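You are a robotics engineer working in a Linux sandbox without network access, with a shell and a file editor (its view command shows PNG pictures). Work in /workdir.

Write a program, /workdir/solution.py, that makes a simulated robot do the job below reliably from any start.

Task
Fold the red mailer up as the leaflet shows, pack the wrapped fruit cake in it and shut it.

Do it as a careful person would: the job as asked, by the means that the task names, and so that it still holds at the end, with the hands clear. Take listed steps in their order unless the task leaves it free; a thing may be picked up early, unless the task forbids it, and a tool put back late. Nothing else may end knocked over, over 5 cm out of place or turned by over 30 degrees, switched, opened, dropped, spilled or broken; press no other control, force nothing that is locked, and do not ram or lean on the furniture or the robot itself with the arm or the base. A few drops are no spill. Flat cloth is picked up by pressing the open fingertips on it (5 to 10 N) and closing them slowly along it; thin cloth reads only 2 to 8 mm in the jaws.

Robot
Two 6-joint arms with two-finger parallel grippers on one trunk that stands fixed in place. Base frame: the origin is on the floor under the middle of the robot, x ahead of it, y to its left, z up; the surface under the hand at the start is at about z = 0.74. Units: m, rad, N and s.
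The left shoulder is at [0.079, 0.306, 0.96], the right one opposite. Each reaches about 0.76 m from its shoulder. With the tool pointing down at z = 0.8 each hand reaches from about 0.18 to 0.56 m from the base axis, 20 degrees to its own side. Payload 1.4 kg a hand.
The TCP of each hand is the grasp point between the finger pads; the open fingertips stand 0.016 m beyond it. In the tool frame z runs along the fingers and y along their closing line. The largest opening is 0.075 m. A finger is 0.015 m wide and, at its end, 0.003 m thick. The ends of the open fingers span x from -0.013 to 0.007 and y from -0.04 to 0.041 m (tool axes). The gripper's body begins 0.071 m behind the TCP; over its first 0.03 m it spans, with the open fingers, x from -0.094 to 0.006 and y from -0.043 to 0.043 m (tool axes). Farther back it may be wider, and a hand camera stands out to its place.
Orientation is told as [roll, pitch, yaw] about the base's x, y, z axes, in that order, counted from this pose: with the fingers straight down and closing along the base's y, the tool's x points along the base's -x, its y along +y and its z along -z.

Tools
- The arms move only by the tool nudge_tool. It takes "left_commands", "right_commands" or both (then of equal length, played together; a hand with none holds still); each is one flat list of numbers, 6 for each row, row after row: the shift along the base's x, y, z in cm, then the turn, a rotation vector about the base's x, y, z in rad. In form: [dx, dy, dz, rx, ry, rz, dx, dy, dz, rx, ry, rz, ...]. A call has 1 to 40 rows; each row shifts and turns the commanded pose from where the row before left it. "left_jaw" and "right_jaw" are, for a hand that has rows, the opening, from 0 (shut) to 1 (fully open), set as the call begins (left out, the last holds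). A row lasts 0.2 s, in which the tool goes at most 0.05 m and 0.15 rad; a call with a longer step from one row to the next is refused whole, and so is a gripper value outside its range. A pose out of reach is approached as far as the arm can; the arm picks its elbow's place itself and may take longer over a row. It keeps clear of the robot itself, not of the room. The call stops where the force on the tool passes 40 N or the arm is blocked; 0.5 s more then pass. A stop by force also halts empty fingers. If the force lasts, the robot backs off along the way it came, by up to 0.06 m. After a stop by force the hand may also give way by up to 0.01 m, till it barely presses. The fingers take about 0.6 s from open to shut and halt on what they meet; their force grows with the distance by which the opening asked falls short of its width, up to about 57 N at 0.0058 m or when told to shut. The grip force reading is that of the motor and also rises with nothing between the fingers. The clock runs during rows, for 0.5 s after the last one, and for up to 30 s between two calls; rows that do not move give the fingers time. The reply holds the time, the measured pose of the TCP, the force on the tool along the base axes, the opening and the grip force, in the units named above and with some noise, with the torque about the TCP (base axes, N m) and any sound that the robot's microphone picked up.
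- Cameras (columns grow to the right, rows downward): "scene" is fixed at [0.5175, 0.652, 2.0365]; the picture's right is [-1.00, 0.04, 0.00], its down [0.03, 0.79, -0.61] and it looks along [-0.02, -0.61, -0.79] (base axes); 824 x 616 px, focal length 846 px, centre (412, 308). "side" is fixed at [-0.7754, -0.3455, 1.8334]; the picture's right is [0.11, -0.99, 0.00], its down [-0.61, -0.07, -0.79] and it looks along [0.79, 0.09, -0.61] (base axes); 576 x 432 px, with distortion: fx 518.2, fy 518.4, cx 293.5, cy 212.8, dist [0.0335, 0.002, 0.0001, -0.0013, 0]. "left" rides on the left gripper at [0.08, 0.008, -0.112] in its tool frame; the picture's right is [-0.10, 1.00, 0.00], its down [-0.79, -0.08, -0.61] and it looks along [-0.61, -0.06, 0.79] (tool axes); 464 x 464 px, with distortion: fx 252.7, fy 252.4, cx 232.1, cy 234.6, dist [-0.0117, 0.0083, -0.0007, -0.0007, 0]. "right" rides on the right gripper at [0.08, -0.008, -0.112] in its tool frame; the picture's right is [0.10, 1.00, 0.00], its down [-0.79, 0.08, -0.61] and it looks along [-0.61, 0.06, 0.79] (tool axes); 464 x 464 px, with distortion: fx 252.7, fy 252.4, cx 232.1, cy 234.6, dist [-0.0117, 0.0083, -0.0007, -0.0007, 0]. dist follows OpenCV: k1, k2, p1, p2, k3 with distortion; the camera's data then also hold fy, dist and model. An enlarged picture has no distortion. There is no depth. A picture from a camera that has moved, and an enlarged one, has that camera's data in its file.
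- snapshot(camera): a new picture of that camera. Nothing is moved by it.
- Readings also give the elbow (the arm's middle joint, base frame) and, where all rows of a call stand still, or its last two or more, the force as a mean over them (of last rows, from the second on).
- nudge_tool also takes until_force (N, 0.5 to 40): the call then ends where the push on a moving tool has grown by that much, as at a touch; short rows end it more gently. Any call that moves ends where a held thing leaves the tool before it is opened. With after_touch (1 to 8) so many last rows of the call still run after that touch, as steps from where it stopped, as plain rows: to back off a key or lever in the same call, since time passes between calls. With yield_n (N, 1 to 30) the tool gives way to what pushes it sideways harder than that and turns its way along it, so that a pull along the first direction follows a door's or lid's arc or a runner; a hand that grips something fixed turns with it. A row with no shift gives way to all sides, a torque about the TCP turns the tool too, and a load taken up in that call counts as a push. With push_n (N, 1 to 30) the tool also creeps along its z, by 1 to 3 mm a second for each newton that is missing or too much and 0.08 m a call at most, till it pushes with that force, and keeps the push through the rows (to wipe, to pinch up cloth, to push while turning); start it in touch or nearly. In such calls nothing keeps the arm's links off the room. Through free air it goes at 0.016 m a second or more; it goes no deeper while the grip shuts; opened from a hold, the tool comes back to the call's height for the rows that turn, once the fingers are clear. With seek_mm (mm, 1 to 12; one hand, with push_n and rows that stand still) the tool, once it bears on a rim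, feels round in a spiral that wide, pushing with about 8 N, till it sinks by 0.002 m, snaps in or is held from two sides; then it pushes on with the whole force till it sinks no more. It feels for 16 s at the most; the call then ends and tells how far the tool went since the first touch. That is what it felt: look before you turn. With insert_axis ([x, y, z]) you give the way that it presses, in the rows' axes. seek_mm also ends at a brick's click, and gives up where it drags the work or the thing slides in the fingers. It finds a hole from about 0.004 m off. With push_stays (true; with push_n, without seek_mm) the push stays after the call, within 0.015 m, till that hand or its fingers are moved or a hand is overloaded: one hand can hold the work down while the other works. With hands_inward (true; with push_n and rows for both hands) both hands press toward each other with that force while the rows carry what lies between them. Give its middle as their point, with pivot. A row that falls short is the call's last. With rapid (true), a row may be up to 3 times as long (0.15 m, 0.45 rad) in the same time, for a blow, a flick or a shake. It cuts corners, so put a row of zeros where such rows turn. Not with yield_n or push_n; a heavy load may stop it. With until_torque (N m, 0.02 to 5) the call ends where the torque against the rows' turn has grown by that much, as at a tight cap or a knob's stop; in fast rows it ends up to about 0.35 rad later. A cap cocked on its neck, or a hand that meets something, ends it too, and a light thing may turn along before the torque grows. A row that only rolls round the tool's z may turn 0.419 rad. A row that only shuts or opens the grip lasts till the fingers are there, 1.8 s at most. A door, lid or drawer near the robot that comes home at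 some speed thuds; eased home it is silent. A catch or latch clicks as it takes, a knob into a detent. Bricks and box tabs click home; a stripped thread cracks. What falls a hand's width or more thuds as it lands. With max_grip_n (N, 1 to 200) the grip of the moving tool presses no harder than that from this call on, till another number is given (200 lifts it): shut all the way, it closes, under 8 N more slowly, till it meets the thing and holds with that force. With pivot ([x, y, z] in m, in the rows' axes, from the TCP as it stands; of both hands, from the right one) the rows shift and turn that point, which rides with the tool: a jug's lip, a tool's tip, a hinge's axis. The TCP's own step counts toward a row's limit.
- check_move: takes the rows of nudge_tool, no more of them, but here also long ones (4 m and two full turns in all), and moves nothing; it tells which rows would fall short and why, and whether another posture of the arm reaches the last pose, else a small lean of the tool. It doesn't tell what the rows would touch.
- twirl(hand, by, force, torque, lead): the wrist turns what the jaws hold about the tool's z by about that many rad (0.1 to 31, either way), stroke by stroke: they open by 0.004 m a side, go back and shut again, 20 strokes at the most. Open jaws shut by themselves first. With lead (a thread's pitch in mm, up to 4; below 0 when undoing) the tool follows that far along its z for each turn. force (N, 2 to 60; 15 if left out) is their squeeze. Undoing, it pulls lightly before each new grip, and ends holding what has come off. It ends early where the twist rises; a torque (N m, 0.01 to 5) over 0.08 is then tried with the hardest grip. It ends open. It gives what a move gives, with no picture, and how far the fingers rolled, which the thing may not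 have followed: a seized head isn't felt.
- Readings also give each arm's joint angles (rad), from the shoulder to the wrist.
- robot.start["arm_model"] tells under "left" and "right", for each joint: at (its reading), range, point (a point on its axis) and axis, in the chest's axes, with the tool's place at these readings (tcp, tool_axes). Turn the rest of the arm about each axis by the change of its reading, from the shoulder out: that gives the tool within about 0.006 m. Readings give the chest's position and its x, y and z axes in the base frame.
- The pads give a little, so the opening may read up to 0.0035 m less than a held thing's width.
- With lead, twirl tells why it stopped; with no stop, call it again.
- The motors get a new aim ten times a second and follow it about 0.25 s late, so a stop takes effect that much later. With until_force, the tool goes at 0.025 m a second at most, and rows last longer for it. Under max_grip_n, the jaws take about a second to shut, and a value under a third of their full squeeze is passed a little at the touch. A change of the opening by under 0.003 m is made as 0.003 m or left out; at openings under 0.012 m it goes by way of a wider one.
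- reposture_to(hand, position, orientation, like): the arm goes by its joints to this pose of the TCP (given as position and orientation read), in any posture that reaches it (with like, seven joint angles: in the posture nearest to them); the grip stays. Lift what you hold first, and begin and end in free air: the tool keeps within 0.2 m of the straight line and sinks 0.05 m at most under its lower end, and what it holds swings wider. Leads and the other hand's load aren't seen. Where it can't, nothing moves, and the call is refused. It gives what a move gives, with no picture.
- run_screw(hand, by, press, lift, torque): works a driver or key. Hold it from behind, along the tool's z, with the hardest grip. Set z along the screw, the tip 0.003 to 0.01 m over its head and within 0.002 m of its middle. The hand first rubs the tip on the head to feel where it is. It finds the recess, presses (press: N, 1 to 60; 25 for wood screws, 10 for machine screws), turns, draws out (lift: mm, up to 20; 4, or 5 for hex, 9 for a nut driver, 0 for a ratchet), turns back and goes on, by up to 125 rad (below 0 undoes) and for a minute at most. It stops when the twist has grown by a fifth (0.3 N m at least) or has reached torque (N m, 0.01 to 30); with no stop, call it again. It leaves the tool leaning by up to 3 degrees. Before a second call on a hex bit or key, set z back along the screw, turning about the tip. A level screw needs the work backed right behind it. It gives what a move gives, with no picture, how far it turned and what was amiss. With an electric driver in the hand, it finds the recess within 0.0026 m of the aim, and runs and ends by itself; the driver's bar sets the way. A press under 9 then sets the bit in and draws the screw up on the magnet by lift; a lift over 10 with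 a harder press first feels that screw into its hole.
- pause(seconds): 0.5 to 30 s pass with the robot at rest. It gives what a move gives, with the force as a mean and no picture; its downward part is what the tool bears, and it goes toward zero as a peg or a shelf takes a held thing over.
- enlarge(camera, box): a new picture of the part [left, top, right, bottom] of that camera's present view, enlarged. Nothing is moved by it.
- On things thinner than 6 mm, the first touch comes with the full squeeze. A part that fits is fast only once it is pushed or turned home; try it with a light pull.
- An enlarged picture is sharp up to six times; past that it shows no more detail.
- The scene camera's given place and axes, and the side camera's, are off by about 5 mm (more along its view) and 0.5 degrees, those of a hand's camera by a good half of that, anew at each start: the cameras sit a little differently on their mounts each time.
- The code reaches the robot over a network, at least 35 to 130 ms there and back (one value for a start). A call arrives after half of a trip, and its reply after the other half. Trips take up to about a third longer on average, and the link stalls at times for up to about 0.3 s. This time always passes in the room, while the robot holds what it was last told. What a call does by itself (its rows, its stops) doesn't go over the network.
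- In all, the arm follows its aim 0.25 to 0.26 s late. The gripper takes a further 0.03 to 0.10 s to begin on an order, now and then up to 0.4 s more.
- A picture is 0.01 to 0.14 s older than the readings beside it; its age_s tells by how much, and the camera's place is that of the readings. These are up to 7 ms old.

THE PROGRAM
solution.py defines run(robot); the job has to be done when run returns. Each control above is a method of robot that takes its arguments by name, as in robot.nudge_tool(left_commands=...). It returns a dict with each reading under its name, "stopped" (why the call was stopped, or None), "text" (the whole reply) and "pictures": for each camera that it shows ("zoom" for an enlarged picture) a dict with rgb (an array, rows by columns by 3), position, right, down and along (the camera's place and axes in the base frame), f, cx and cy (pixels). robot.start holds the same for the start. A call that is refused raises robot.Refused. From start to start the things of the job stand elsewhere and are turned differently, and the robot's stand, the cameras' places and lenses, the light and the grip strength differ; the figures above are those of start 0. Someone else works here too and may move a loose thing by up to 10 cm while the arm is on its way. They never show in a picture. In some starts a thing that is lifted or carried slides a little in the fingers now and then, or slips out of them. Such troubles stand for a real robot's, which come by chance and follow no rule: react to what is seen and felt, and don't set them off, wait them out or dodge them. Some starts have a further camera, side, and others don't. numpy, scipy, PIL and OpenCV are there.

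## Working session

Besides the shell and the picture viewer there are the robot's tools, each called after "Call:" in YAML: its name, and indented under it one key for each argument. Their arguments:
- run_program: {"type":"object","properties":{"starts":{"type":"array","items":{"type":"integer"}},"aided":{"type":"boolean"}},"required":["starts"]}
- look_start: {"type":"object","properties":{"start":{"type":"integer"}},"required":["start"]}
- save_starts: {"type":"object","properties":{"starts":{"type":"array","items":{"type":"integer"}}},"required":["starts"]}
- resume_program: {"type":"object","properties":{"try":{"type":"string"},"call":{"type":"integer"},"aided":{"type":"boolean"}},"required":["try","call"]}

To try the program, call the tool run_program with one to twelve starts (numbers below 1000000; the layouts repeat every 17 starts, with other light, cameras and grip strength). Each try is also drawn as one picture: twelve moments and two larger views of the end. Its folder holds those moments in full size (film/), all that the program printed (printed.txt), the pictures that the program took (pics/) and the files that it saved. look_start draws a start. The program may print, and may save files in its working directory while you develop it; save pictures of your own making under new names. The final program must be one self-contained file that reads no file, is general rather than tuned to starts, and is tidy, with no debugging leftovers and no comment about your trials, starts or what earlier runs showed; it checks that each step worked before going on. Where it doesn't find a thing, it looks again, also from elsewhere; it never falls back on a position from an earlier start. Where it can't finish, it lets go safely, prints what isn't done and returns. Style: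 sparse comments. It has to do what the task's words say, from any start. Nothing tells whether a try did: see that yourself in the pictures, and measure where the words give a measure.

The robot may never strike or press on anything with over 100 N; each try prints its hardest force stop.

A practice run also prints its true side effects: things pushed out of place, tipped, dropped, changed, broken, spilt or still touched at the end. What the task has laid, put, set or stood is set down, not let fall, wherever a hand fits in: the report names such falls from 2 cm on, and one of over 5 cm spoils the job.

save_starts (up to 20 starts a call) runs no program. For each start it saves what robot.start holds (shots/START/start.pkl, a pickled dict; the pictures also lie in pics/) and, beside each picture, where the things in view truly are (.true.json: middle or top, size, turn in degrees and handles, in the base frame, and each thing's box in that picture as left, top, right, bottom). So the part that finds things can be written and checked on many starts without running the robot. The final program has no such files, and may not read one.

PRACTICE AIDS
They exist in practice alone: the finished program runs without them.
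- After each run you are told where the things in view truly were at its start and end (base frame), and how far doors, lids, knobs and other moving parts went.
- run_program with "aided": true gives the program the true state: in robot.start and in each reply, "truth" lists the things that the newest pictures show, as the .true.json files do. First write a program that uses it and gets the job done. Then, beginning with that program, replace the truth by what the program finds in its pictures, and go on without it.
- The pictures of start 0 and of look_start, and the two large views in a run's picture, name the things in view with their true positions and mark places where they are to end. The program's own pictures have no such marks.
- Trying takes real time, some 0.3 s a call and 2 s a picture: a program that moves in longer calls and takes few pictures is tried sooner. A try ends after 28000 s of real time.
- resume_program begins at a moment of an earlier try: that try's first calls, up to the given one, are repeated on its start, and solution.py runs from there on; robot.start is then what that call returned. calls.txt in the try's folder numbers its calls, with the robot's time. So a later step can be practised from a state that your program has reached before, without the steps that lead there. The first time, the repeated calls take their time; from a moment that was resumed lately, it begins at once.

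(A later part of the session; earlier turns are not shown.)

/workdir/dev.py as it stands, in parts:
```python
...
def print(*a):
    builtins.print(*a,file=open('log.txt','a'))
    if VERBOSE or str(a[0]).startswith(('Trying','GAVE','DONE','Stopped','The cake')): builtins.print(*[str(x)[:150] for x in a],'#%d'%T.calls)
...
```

Call:
run_program:
  starts: [20417,73001,318842,500123,777778,912345]

```text
start 20417: the program ran to its end; ended at 1415 s after 739 calls; force stops 0; side effects: none; picture: runs/100_start20417/film.png
truly, at the start (base frame, m): red mailer middle [0.43, -0.214, 0.741], turned -108.0 degrees; wrapped fruit cake middle [0.595, 0.074, 0.759], turned 165.0 degrees; red mailer inside top [0.434, -0.215, 0.743], turned -108.0 degrees; red mailer right front ear middle [0.302, -0.311, 0.741], turned to -0.0 degrees (shut 90.0, open 0.0); red mailer right outer wall middle [0.387, -0.347, 0.741], turned to 0.0 degrees (shut 90.0, open 0.0); red mailer right wall top middle [0.376, -0.38, 0.741], turned to 0.0 degrees (shut 90.0, open 0.0); red mailer right inner wall middle [0.365, -0.413, 0.741], turned to 0.0 degrees (shut 90.0, open 0.0); red mailer front wall middle [0.342, -0.185, 0.741], turned to 0.0 degrees (shut 90.0, open 0.0); red mailer right back ear middle [0.476, -0.368, 0.741], turned to 0.0 degrees (shut 90.0, open 0.0); red mailer back wall middle [0.519, -0.243, 0.741], turned to -0.0 degrees (shut 90.0, open 0.0); red mailer left front ear middle [0.384, -0.06, 0.741], turned to -0.0 degrees (shut 90.0, open 0.0); red mailer right lid wing middle [0.569, -0.386, 0.741], turned to 0.0 degrees (shut 90.0, open 0.0); red mailer left outer wall middle [0.474, -0.081, 0.741], turned to 0.0 degrees (shut 90.0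, open 0.0); red mailer lid middle [0.606, -0.271, 0.741], turned to -0.0 degrees (shut 90.0, open 0.0); red mailer left wall top middle [0.485, -0.048, 0.741], turned to 0.0 degrees (shut 90.0, open 0.0); red mailer left back ear middle [0.559, -0.117, 0.741], turned to 0.0 degrees (shut 90.0, open 0.0)
truly, at the end (base frame, m): red mailer middle [0.4, -0.068, 0.741], turned -92.0 degrees; wrapped fruit cake middle [0.404, -0.066, 0.762], turned 88.0 degrees; red mailer inside top [0.404, -0.068, 0.743], turned -92.0 degrees; red mailer right wall top middle [0.397, -0.173, 0.804], turned to 92.0 degrees (shut 90.0, open 0.0); red mailer left wall top middle [0.403, 0.037, 0.804], turned to 92.9 degrees (shut 90.0, open 0.0); red mailer right lid wing middle [0.397, -0.165, 0.779], turned to 90.4 degrees (shut 90.0, open 0.0); red mailer right outer wall middle [0.396, -0.176, 0.773], turned to 89.6 degrees (shut 90.0, open 0.0); red mailer left lid wing middle [0.403, 0.029, 0.779], turned to 89.7 degrees (shut 90.0, open 0.0); red mailer left outer wall middle [0.403, 0.041, 0.773], turned to 89.6 degrees (shut 90.0, open 0.0); red mailer right back ear middle [0.43, -0.174, 0.771], turned to 89.6 degrees (shut 90.0, open 0.0); red mailer right inner wall middle [0.397, -0.169, 0.773], turned to 87.3 degrees (shut 90.0, open 0.0); red mailer left back ear middle [0.436, 0.036, 0.771], turned to 89.6 degrees (shut 90.0, open 0.0); red mailer left inner wall middle [0.402, 0.033, 0.773], turned to 86.4 degrees (shut 90.0, open 0.0); red mailer right front ear middle [0.362, -0.172, 0.772], turned to 89.5 degrees (shut 90.0, open 0.0); red mailer left front ear middle [0.368, 0.038, 0.772], turned to 89.5 degrees (shut 90.0, open 0.0); red mailer lid middle [0.4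, -0.068, 0.803], turned to 90.8 degrees (shut 90.0, open 0.0)
truly, parts that move: red mailer right front ear turns from 90 (shut) to 0 (open) degrees: -0 at the start, -21.2 to 164.3 on the way, 89.5 at the end; red mailer right outer wall turns from 90 (shut) to 0 (open) degrees: 0 at the start, -0.4 to 90.4 on the way, 89.6 at the end; red mailer right wall top turns from 90 (shut) to 0 (open) degrees: 0 at the start, -0.5 to 99 on the way, 92 at the end; red mailer right inner wall turns from 90 (shut) to 0 (open) degrees: 0 at the start, 0 to 109.8 on the way, 87.3 at the end; red mailer front wall turns from 90 (shut) to 0 (open) degrees: 0 at the start, 0 to 144 on the way, 89.6 at the end; red mailer right back ear turns from 90 (shut) to 0 (open) degrees: 0 at the start, -38.6 to 150.4 on the way, 89.6 at the end; red mailer back wall turns from 90 (shut) to 0 (open) degrees: -0 at the start, -0 to 150.6 on the way, 90.8 at the end; red mailer left front ear turns from 90 (shut) to 0 (open) degrees: -0 at the start, -21.2 to 158.7 on the way, 89.5 at the end
The cake is packed and the mailer is shut.

start 73001: the program ran to its end; ended at 1323 s after 724 calls; force stops 0; side effects: none; picture: runs/100_start73001/film.png
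truly, at the start (base frame, m): red mailer middle [0.341, -0.158, 0.741], turned -166.0 degrees; wrapped fruit cake middle [0.635, 0.112, 0.759], turned 115.0 degrees; red mailer inside top [0.342, -0.162, 0.743], turned -166.0 degrees; red mailer back wall middle [0.364, -0.248, 0.741], turned to -0.0 degrees (shut 90.0, open 0.0); red mailer right back ear middle [0.235, -0.279, 0.741], turned to 0.0 degrees (shut 90.0, open 0.0); red mailer right outer wall middle [0.205, -0.192, 0.741], turned to 0.0 degrees (shut 90.0, open 0.0); red mailer lid middle [0.386, -0.337, 0.741], turned to -0.0 degrees (shut 90.0, open 0.0); red mailer right lid wing middle [0.27, -0.367, 0.741], turned to 0.0 degrees (shut 90.0, open 0.0); red mailer right wall top middle [0.171, -0.201, 0.741], turned to 0.0 degrees (shut 90.0, open 0.0); red mailer right inner wall middle [0.138, -0.209, 0.741], turned to 0.0 degrees (shut 90.0, open 0.0); red mailer front wall middle [0.318, -0.068, 0.741], turned to 0.0 degrees (shut 90.0, open 0.0); red mailer right front ear middle [0.19, -0.102, 0.741], turned to -0.0 degrees (shut 90.0, open 0.0); red mailer left back ear middle [0.492, -0.214, 0.741], turned to 0.0 degrees (shut 90.0, open 0.0); red mailer tuck flap middle [0.408, -0.422, 0.741], turned to -0.0 degrees (shut 90.0, open 0.0); red mailer left lid wing middle [0.503, -0.308, 0.741], turned to 0.0 degrees (shut 90.0, open 0.0); red mailer left outer wall middle [0.476, -0.123, 0.741], turned to 0.0 degrees (shut 90.0, open 0.0)
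truly, at the end (base frame, m): red mailer middle [0.393, -0.066, 0.741], turned -97.0 degrees; wrapped fruit cake middle [0.391, -0.067, 0.762], turned 82.0 degrees; red mailer inside top [0.397, -0.067, 0.743], turned -97.0 degrees; red mailer right wall top middle [0.379, -0.171, 0.805], turned to 88.0 degrees (shut 90.0, open 0.0); red mailer left wall top middle [0.406, 0.038, 0.804], turned to 92.5 degrees (shut 90.0, open 0.0); red mailer left lid wing middle [0.405, 0.03, 0.78], turned to 89.0 degrees (shut 90.0, open 0.0); red mailer right lid wing middle [0.381, -0.162, 0.78], turned to 90.9 degrees (shut 90.0, open 0.0); red mailer left outer wall middle [0.407, 0.041, 0.773], turned to 89.6 degrees (shut 90.0, open 0.0); red mailer right outer wall middle [0.379, -0.174, 0.773], turned to 89.6 degrees (shut 90.0, open 0.0); red mailer right back ear middle [0.413, -0.175, 0.771], turned to 89.6 degrees (shut 90.0, open 0.0); red mailer left back ear middle [0.439, 0.034, 0.771], turned to 89.6 degrees (shut 90.0, open 0.0); red mailer right inner wall middle [0.38, -0.167, 0.774], turned to 91.4 degrees (shut 90.0, open 0.0); red mailer left inner wall middle [0.406, 0.034, 0.773], turned to 86.9 degrees (shut 90.0, open 0.0); red mailer left front ear middle [0.372, 0.042, 0.772], turned to 89.5 degrees (shut 90.0, open 0.0); red mailer right front ear middle [0.345, -0.166, 0.772], turned to 89.5 degrees (shut 90.0, open 0.0); red mailer lid middle [0.393, -0.067, 0.803], turned to 90.5 degrees (shut 90.0, open 0.0)
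truly, parts that move: red mailer back wall turns from 90 (shut) to 0 (open) degrees: -0 at the start, -0.1 to 148.5 on the way, 90.9 at the end; red mailer right back ear turns from 90 (shut) to 0 (open) degrees: 0 at the start, -29.9 to 152.4 on the way, 89.6 at the end; red mailer right outer wall turns from 90 (shut) to 0 (open) degrees: 0 at the start, -0.2 to 90.4 on the way, 89.6 at the end; red mailer lid turns from 90 (shut) to 0 (open) degrees: -0 at the start, -27.7 to 90.5 on the way, 90.5 at the end; red mailer right lid wing turns from 90 (shut) to 0 (open) degrees: 0 at the start, -0.5 to 153.4 on the way, 90.9 at the end; red mailer right wall top turns from 90 (shut) to 0 (open) degrees: 0 at the start, -0.6 to 98.5 on the way, 88 at the end; red mailer right inner wall turns from 90 (shut) to 0 (open) degrees: 0 at the start, 0 to 111.8 on the way, 91.4 at the end; red mailer front wall turns from 90 (shut) to 0 (open) degrees: 0 at the start, 0 to 139.8 on the way, 89.5 at the end
Trying again: the cake was not where it had been
Trying again: stopped in row 7 (left hand): the held thing left the tool; the commanded pose is now the measured one
The cake is packed and the mailer is shut.

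start 318842: the program ran to its end; ended at 1387 s after 736 calls; force stops 0; side effects: none; picture: runs/100_start318842/film.png
truly, at the start (base frame, m): red mailer middle [0.331, -0.106, 0.741], turned -167.0 degrees; wrapped fruit cake middle [0.541, 0.062, 0.759], turned 173.0 degrees; red mailer inside top [0.332, -0.109, 0.743], turned -167.0 degrees; red mailer back wall middle [0.352, -0.196, 0.741], turned to -0.0 degrees (shut 90.0, open 0.0); red mailer lid middle [0.372, -0.285, 0.741], turned to -0.0 degrees (shut 90.0, open 0.0); red mailer right back ear middle [0.222, -0.224, 0.741], turned to 0.0 degrees (shut 90.0, open 0.0); red mailer right lid wing middle [0.255, -0.313, 0.741], turned to 0.0 degrees (shut 90.0, open 0.0); red mailer right outer wall middle [0.194, -0.137, 0.741], turned to 0.0 degrees (shut 90.0, open 0.0); red mailer front wall middle [0.31, -0.015, 0.741], turned to 0.0 degrees (shut 90.0, open 0.0); red mailer tuck flap middle [0.392, -0.371, 0.741], turned to -0.0 degrees (shut 90.0, open 0.0); red mailer left back ear middle [0.48, -0.165, 0.741], turned to 0.0 degrees (shut 90.0, open 0.0); red mailer left lid wing middle [0.49, -0.259, 0.741], turned to 0.0 degrees (shut 90.0, open 0.0); red mailer right wall top middle [0.16, -0.145, 0.741], turned to 0.0 degrees (shut 90.0, open 0.0); red mailer right front ear middle [0.181, -0.046, 0.741], turned to -0.0 degrees (shut 90.0, open 0.0); red mailer left outer wall middle [0.467, -0.074, 0.741], turned to 0.0 degrees (shut 90.0, open 0.0); red mailer right inner wall middle [0.127, -0.152, 0.741], turned to 0.0 degrees (shut 90.0, open 0.0)
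truly, at the end (base frame, m): red mailer middle [0.409, -0.04, 0.741], turned -89.0 degrees; wrapped fruit cake middle [0.413, -0.043, 0.762], turned -88.0 degrees; red mailer inside top [0.413, -0.04, 0.743], turned -89.0 degrees; red mailer right wall top middle [0.411, -0.145, 0.804], turned to 92.0 degrees (shut 90.0, open 0.0); red mailer left wall top middle [0.406, 0.065, 0.805], turned to 88.5 degrees (shut 90.0, open 0.0); red mailer right outer wall middle [0.411, -0.149, 0.773], turned to 89.6 degrees (shut 90.0, open 0.0); red mailer right lid wing middle [0.411, -0.137, 0.779], turned to 91.0 degrees (shut 90.0, open 0.0); red mailer left outer wall middle [0.406, 0.068, 0.773], turned to 89.6 degrees (shut 90.0, open 0.0); red mailer left lid wing middle [0.407, 0.057, 0.779], turned to 89.1 degrees (shut 90.0, open 0.0); red mailer right back ear middle [0.444, -0.145, 0.771], turned to 89.6 degrees (shut 90.0, open 0.0); red mailer right inner wall middle [0.411, -0.141, 0.773], turned to 87.3 degrees (shut 90.0, open 0.0); red mailer left inner wall middle [0.406, 0.061, 0.774], turned to 90.9 degrees (shut 90.0, open 0.0); red mailer left back ear middle [0.44, 0.066, 0.771], turned to 89.6 degrees (shut 90.0, open 0.0); red mailer right front ear middle [0.376, -0.146, 0.772], turned to 89.5 degrees (shut 90.0, open 0.0); red mailer left front ear middle [0.372, 0.064, 0.772], turned to 89.5 degrees (shut 90.0, open 0.0); red mailer lid middle [0.409, -0.04, 0.802], turned to 91.1 degrees (shut 90.0, open 0.0)
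truly, parts that move: red mailer back wall turns from 90 (shut) to 0 (open) degrees: -0 at the start, -0.2 to 148.7 on the way, 91.1 at the end; red mailer lid turns from 90 (shut) to 0 (open) degrees: -0 at the start, -28.9 to 91.1 on the way, 91.1 at the end; red mailer right back ear turns from 90 (shut) to 0 (open) degrees: 0 at the start, -30.7 to 153.8 on the way, 89.6 at the end; red mailer right lid wing turns from 90 (shut) to 0 (open) degrees: 0 at the start, -0.5 to 153.4 on the way, 91 at the end; red mailer right outer wall turns from 90 (shut) to 0 (open) degrees: 0 at the start, -0.2 to 90.4 on the way, 89.6 at the end; red mailer front wall turns from 90 (shut) to 0 (open) degrees: 0 at the start, 0 to 138.1 on the way, 89.2 at the end; red mailer tuck flap turns from 90 (shut) to 0 (open) degrees: -0 at the start, -0 to 112.1 on the way, 88.5 at the end; red mailer left back ear turns from 90 (shut) to 0 (open) degrees: 0 at the start, -30.7 to 151.7 on the way, 89.6 at the end
The cake is packed and the mailer is shut.

start 500123: the program ran to its end; ended at 1257 s after 689 calls; force stops 0; side effects: none; picture: runs/100_start500123/film.png
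truly, at the start (base frame, m): red mailer middle [0.43, -0.214, 0.741], turned -108.0 degrees; wrapped fruit cake middle [0.595, 0.074, 0.759], turned 165.0 degrees; red mailer inside top [0.434, -0.215, 0.743], turned -108.0 degrees; red mailer right front ear middle [0.302, -0.311, 0.741], turned to -0.0 degrees (shut 90.0, open 0.0); red mailer right outer wall middle [0.387, -0.347, 0.741], turned to 0.0 degrees (shut 90.0, open 0.0); red mailer right wall top middle [0.376, -0.38, 0.741], turned to 0.0 degrees (shut 90.0, open 0.0); red mailer front wall middle [0.342, -0.185, 0.741], turned to 0.0 degrees (shut 90.0, open 0.0); red mailer right inner wall middle [0.365, -0.413, 0.741], turned to 0.0 degrees (shut 90.0, open 0.0); red mailer right back ear middle [0.476, -0.368, 0.741], turned to 0.0 degrees (shut 90.0, open 0.0); red mailer back wall middle [0.519, -0.243, 0.741], turned to -0.0 degrees (shut 90.0, open 0.0); red mailer left front ear middle [0.384, -0.06, 0.741], turned to -0.0 degrees (shut 90.0, open 0.0); red mailer right lid wing middle [0.569, -0.386, 0.741], turned to 0.0 degrees (shut 90.0, open 0.0); red mailer left outer wall middle [0.474, -0.081, 0.741], turned to 0.0 degrees (shut 90.0, open 0.0); red mailer lid middle [0.606, -0.271, 0.741], turned to -0.0 degrees (shut 90.0, open 0.0); red mailer left back ear middle [0.559, -0.117, 0.741], turned to 0.0 degrees (shut 90.0, open 0.0); red mailer left wall top middle [0.485, -0.048, 0.741], turned to 0.0 degrees (shut 90.0, open 0.0)
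truly, at the end (base frame, m): red mailer middle [0.397, -0.066, 0.741], turned -92.0 degrees; wrapped fruit cake middle [0.402, -0.064, 0.762], turned 88.0 degrees; red mailer inside top [0.401, -0.066, 0.743], turned -92.0 degrees; red mailer right wall top middle [0.393, -0.171, 0.804], turned to 92.2 degrees (shut 90.0, open 0.0); red mailer left wall top middle [0.402, 0.039, 0.804], turned to 93.1 degrees (shut 90.0, open 0.0); red mailer right lid wing middle [0.393, -0.163, 0.78], turned to 90.4 degrees (shut 90.0, open 0.0); red mailer left lid wing middle [0.402, 0.031, 0.78], turned to 89.3 degrees (shut 90.0, open 0.0); red mailer right outer wall middle [0.393, -0.174, 0.773], turned to 89.6 degrees (shut 90.0, open 0.0); red mailer left outer wall middle [0.402, 0.043, 0.773], turned to 89.6 degrees (shut 90.0, open 0.0); red mailer right back ear middle [0.426, -0.172, 0.771], turned to 89.6 degrees (shut 90.0, open 0.0); red mailer left back ear middle [0.435, 0.038, 0.771], turned to 89.6 degrees (shut 90.0, open 0.0); red mailer right inner wall middle [0.393, -0.167, 0.773], turned to 87.1 degrees (shut 90.0, open 0.0); red mailer left inner wall middle [0.402, 0.035, 0.773], turned to 86.3 degrees (shut 90.0, open 0.0); red mailer right front ear middle [0.359, -0.169, 0.772], turned to 89.5 degrees (shut 90.0, open 0.0); red mailer left front ear middle [0.367, 0.041, 0.772], turned to 89.5 degrees (shut 90.0, open 0.0); red mailer lid middle [0.398, -0.066, 0.803], turned to 90.6 degrees (shut 90.0, open 0.0)
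truly, parts that move: red mailer right front ear turns from 90 (shut) to 0 (open) degrees: -0 at the start, -12.7 to 156.1 on the way, 89.5 at the end; red mailer right outer wall turns from 90 (shut) to 0 (open) degrees: 0 at the start, -0.2 to 90.3 on the way, 89.6 at the end; red mailer right wall top turns from 90 (shut) to 0 (open) degrees: 0 at the start, -0.5 to 98.9 on the way, 92.2 at the end; red mailer front wall turns from 90 (shut) to 0 (open) degrees: 0 at the start, 0 to 141 on the way, 89.6 at the end; red mailer right inner wall turns from 90 (shut) to 0 (open) degrees: 0 at the start, 0 to 110.1 on the way, 87.1 at the end; red mailer right back ear turns from 90 (shut) to 0 (open) degrees: 0 at the start, -36.8 to 147.7 on the way, 89.6 at the end; red mailer back wall turns from 90 (shut) to 0 (open) degrees: -0 at the start, -0 to 150.2 on the way, 90.8 at the end; red mailer left front ear turns from 90 (shut) to 0 (open) degrees: -0 at the start, -12.7 to 152.1 on the way, 89.5 at the end
The cake is packed and the mailer is shut.

start 777778: the program ran to its end; ended at 1226 s after 670 calls; force stops 0; side effects: none; picture: runs/100_start777778/film.png
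truly, at the start (base frame, m): red mailer middle [0.434, -0.155, 0.741], turned -118.0 degrees; wrapped fruit cake middle [0.615, 0.187, 0.759], turned 133.0 degrees; red mailer inside top [0.437, -0.157, 0.743], turned -118.0 degrees; red mailer right front ear middle [0.291, -0.23, 0.741], turned to -0.0 degrees (shut 90.0, open 0.0); red mailer right outer wall middle [0.369, -0.279, 0.741], turned to 0.0 degrees (shut 90.0, open 0.0); egg box middle [0.43, 0.6, 0.895], turned -90.0 degrees; red mailer right wall top middle [0.353, -0.31, 0.741], turned to 0.0 degrees (shut 90.0, open 0.0); red mailer front wall middle [0.352, -0.112, 0.741], turned to 0.0 degrees (shut 90.0, open 0.0); red mailer right inner wall middle [0.337, -0.341, 0.741], turned to 0.0 degrees (shut 90.0, open 0.0); red mailer right back ear middle [0.454, -0.315, 0.741], turned to 0.0 degrees (shut 90.0, open 0.0); red mailer back wall middle [0.516, -0.198, 0.741], turned to -0.0 degrees (shut 90.0, open 0.0); red mailer left front ear middle [0.414, 0.005, 0.741], turned to -0.0 degrees (shut 90.0, open 0.0); red mailer right lid wing middle [0.542, -0.348, 0.741], turned to 0.0 degrees (shut 90.0, open 0.0); red mailer left outer wall middle [0.499, -0.031, 0.741], turned to 0.0 degrees (shut 90.0, open 0.0); red mailer lid middle [0.597, -0.241, 0.741], turned to -0.0 degrees (shut 90.0, open 0.0); red mailer left back ear middle [0.576, -0.08, 0.741], turned to 0.0 degrees (shut 90.0, open 0.0)
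truly, at the end (base frame, m): red mailer middle [0.397, -0.003, 0.741], turned -86.0 degrees; wrapped fruit cake middle [0.4, 0.002, 0.762], turned 93.0 degrees; red mailer inside top [0.401, -0.003, 0.743], turned -86.0 degrees; red mailer left wall top middle [0.389, 0.102, 0.804], turned to 91.3 degrees (shut 90.0, open 0.0); red mailer right wall top middle [0.404, -0.108, 0.804], turned to 93.5 degrees (shut 90.0, open 0.0); red mailer left lid wing middle [0.39, 0.094, 0.779], turned to 89.0 degrees (shut 90.0, open 0.0); red mailer left outer wall middle [0.389, 0.105, 0.773], turned to 89.6 degrees (shut 90.0, open 0.0); red mailer right lid wing middle [0.404, -0.1, 0.779], turned to 90.3 degrees (shut 90.0, open 0.0); red mailer right outer wall middle [0.404, -0.112, 0.773], turned to 89.6 degrees (shut 90.0, open 0.0); red mailer left back ear middle [0.423, 0.104, 0.771], turned to 89.6 degrees (shut 90.0, open 0.0); red mailer left inner wall middle [0.39, 0.098, 0.773], turned to 88.1 degrees (shut 90.0, open 0.0); red mailer right back ear middle [0.437, -0.106, 0.771], turned to 89.6 degrees (shut 90.0, open 0.0); red mailer right inner wall middle [0.404, -0.104, 0.773], turned to 85.9 degrees (shut 90.0, open 0.0); red mailer left front ear middle [0.355, 0.099, 0.772], turned to 89.5 degrees (shut 90.0, open 0.0); red mailer right front ear middle [0.37, -0.111, 0.772], turned to 89.5 degrees (shut 90.0, open 0.0); red mailer lid middle [0.397, -0.003, 0.802], turned to 91.0 degrees (shut 90.0, open 0.0)
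truly, parts that move: red mailer right front ear turns from 90 (shut) to 0 (open) degrees: -0 at the start, -15.5 to 155.1 on the way, 89.5 at the end; red mailer right outer wall turns from 90 (shut) to 0 (open) degrees: 0 at the start, -0.4 to 90.4 on the way, 89.6 at the end; red mailer right wall top turns from 90 (shut) to 0 (open) degrees: 0 at the start, -0.5 to 99 on the way, 93.5 at the end; red mailer front wall turns from 90 (shut) to 0 (open) degrees: 0 at the start, 0 to 142.1 on the way, 89.4 at the end; red mailer right inner wall turns from 90 (shut) to 0 (open) degrees: 0 at the start, 0 to 110.4 on the way, 85.9 at the end; red mailer right back ear turns from 90 (shut) to 0 (open) degrees: 0 at the start, -36.9 to 150.5 on the way, 89.6 at the end; red mailer back wall turns from 90 (shut) to 0 (open) degrees: -0 at the start, -0 to 150.2 on the way, 91 at the end; red mailer left front ear turns from 90 (shut) to 0 (open) degrees: -0 at the start, -15.5 to 148.9 on the way, 89.5 at the end
The cake is packed and the mailer is shut.

start 912345: the program ran to its end; ended at 1215 s after 667 calls; force stops 0; side effects: none; picture: runs/100_start912345/film.png
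truly, at the start (base frame, m): red mailer middle [0.331, -0.074, 0.741], turned -118.0 degrees; wrapped fruit cake middle [0.676, 0.014, 0.759], turned -59.0 degrees; red mailer inside top [0.335, -0.076, 0.743], turned -118.0 degrees; red mailer right outer wall middle [0.265, -0.197, 0.741], turned to 0.0 degrees (shut 90.0, open 0.0); red mailer right wall top middle [0.248, -0.227, 0.741], turned to 0.0 degrees (shut 90.0, open 0.0); red mailer right back ear middle [0.349, -0.234, 0.741], turned to 0.0 degrees (shut 90.0, open 0.0); red mailer right front ear middle [0.188, -0.146, 0.741], turned to -0.0 degrees (shut 90.0, open 0.0); red mailer back wall middle [0.413, -0.118, 0.741], turned to -0.0 degrees (shut 90.0, open 0.0); red mailer right inner wall middle [0.232, -0.258, 0.741], turned to 0.0 degrees (shut 90.0, open 0.0); red mailer front wall middle [0.25, -0.03, 0.741], turned to 0.0 degrees (shut 90.0, open 0.0); red mailer right lid wing middle [0.437, -0.268, 0.741], turned to 0.0 degrees (shut 90.0, open 0.0); red mailer lid middle [0.494, -0.162, 0.741], turned to -0.0 degrees (shut 90.0, open 0.0); red mailer left outer wall middle [0.398, 0.049, 0.741], turned to 0.0 degrees (shut 90.0, open 0.0); red mailer left back ear middle [0.475, -0.001, 0.741], turned to 0.0 degrees (shut 90.0, open 0.0); red mailer left front ear middle [0.314, 0.086, 0.741], turned to -0.0 degrees (shut 90.0, open 0.0); red mailer left wall top middle [0.415, 0.08, 0.741], turned to 0.0 degrees (shut 90.0, open 0.0)
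truly, at the end (base frame, m): red mailer middle [0.396, -0.002, 0.741], turned -91.0 degrees; wrapped fruit cake middle [0.4, 0.004, 0.762], turned -90.0 degrees; red mailer inside top [0.4, -0.003, 0.743], turned -91.0 degrees; red mailer right wall top middle [0.395, -0.108, 0.804], turned to 93.4 degrees (shut 90.0, open 0.0); red mailer left wall top middle [0.398, 0.103, 0.804], turned to 91.2 degrees (shut 90.0, open 0.0); red mailer right lid wing middle [0.395, -0.099, 0.779], turned to 90.3 degrees (shut 90.0, open 0.0); red mailer right outer wall middle [0.394, -0.111, 0.773], turned to 89.6 degrees (shut 90.0, open 0.0); red mailer left lid wing middle [0.398, 0.095, 0.779], turned to 89.0 degrees (shut 90.0, open 0.0); red mailer left outer wall middle [0.398, 0.106, 0.773], turned to 89.6 degrees (shut 90.0, open 0.0); red mailer right back ear middle [0.428, -0.108, 0.771], turned to 89.6 degrees (shut 90.0, open 0.0); red mailer right inner wall middle [0.395, -0.104, 0.773], turned to 85.9 degrees (shut 90.0, open 0.0); red mailer left back ear middle [0.432, 0.102, 0.771], turned to 89.6 degrees (shut 90.0, open 0.0); red mailer left inner wall middle [0.398, 0.099, 0.773], turned to 88.2 degrees (shut 90.0, open 0.0); red mailer left front ear middle [0.364, 0.103, 0.772], turned to 89.5 degrees (shut 90.0, open 0.0); red mailer lid middle [0.397, -0.002, 0.802], turned to 91.0 degrees (shut 90.0, open 0.0); red mailer back wall middle [0.457, -0.004, 0.773], turned to 91.0 degrees (shut 90.0, open 0.0)
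truly, parts that move: red mailer right outer wall turns from 90 (shut) to 0 (open) degrees: 0 at the start, -0.3 to 90.4 on the way, 89.6 at the end; red mailer right wall top turns from 90 (shut) to 0 (open) degrees: 0 at the start, -0.6 to 99.3 on the way, 93.4 at the end; red mailer right back ear turns from 90 (shut) to 0 (open) degrees: 0 at the start, -35 to 154.1 on the way, 89.6 at the end; red mailer right front ear turns from 90 (shut) to 0 (open) degrees: -0 at the start, -14.2 to 157.7 on the way, 89.5 at the end; red mailer back wall turns from 90 (shut) to 0 (open) degrees: -0 at the start, -0 to 149.7 on the way, 91 at the end; red mailer right inner wall turns from 90 (shut) to 0 (open) degrees: 0 at the start, 0 to 110.7 on the way, 85.9 at the end; red mailer front wall turns from 90 (shut) to 0 (open) degrees: 0 at the start, 0 to 141.7 on the way, 89.3 at the end; red mailer right lid wing turns from 90 (shut) to 0 (open) degrees: 0 at the start, -0.5 to 152.8 on the way, 90.3 at the end
The cake is packed and the mailer is shut.
```

```bash
cd /workdir && python3 - <<'E'
import cv2,glob,numpy as np
ims=[]
for d in sorted(glob.glob('runs/100_*')):
    best=None
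    for p in sorted(glob.glob(d+'/pics/*.png'),key=lambda p:int(p.split('/')[-1].split('_')[0]))[-2:]:
        im=cv2.imread(p); f=im.astype(float); b,g,r=cv2.split(f/(f.sum(2,keepdims=True)+20)); m=np.uint8(r-2*g+b>0.2)
        n,l,st,c=cv2.connectedComponentsWithStats(m); k=1+st[1:,4].argmax()
        if best is None or st[k,4]>best[0]: best=(st[k,4],im,c[k])
    _,im,c=best; c=np.clip(c,110,354).astype(int); im=cv2.resize(im[c[1]-110:c[1]+110,c[0]-110:c[0]+110],(260,260),interpolation=cv2.INTER_CUBIC)
    cv2.putText(im,d.split('start')[1],(4,20),0,.7,(0,255,255),2); ims.append(im)
cv2.imwrite('v/m.png',np.hstack(ims))
L=[l.split() for l in open('runs/100_start73001/calls.txt')]
names=[l[3] for l in L]
single=[i for i in range(1,len(L)-1) if names[i]=='snapshot' and names[i-1]!='snapshot' and names[i+1]!='snapshot' and float(L[i][1])>40]
for i in single:
    j=i+1
    while names[j]!='snapshot': j+=1
    if j-i>2: print(L[i][0],L[i][1],np.diff([float(l[1]) for l in L[i:j]]).round(1))
E
cmp solution.py clean.py && cmp solution.py runs/100_start73001/solution.py && echo identical; grep -n "open(\|pickle\|truth\|#\|print(" solution.py; tail -16 solution.py
```

```text
92 144.0 [2.4 0.8 3.4]
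108 168.9 [2.3 5.6 1.1 1.2]
171 282.9 [1.4 1.9 3.  1.2]
491 903.9 [2.3 1.4 3.8 3.4 1.5 1.2 2.8 1.9 1.2]
525 956.7 [1.8 3.7 2.  1.6 1.6 1.4 1.7 1.6 2.8 1.1]
551 996.2 [1.7 3.8 5.2 1.6 1.6 1.5 1.2 1.8 2.8 1.1]
identical
1613:            print(f'Trying again: {trouble}')
1740:        print('The cake is packed and the mailer is shut.')
1743:        print(f'Stopped: {trouble}. Not done: {", ".join(name for name, _ in steps)}.')
        self.fold('the lid', None, {'lid': 85, 'flap': 80}, {'lid': 90, 'flap': 90}, tuck_flap, side)


def run(robot):
    job = Job(robot)
    steps = [('finding the mailer and the cake', job.set_out), ('raising the front and back wall', job.raise_ends),
             ('turning in the ears', job.turn_in_ears), ('locking the side walls', job.lock_sides),
             ('packing the cake', job.pack), ('shutting the lid', job.shut)]
    try:
        while steps:
            steps[0][1]()
            steps.pop(0)
        print('The cake is packed and the mailer is shut.')
    except Exception as trouble:
        job.back_off()
        print(f'Stopped: {trouble}. Not done: {", ".join(name for name, _ in steps)}.')
```

View /workdir/v/m.png

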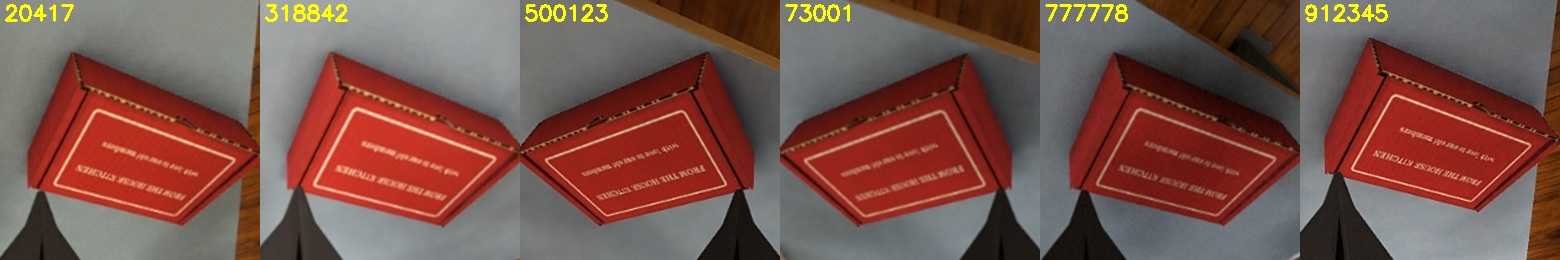

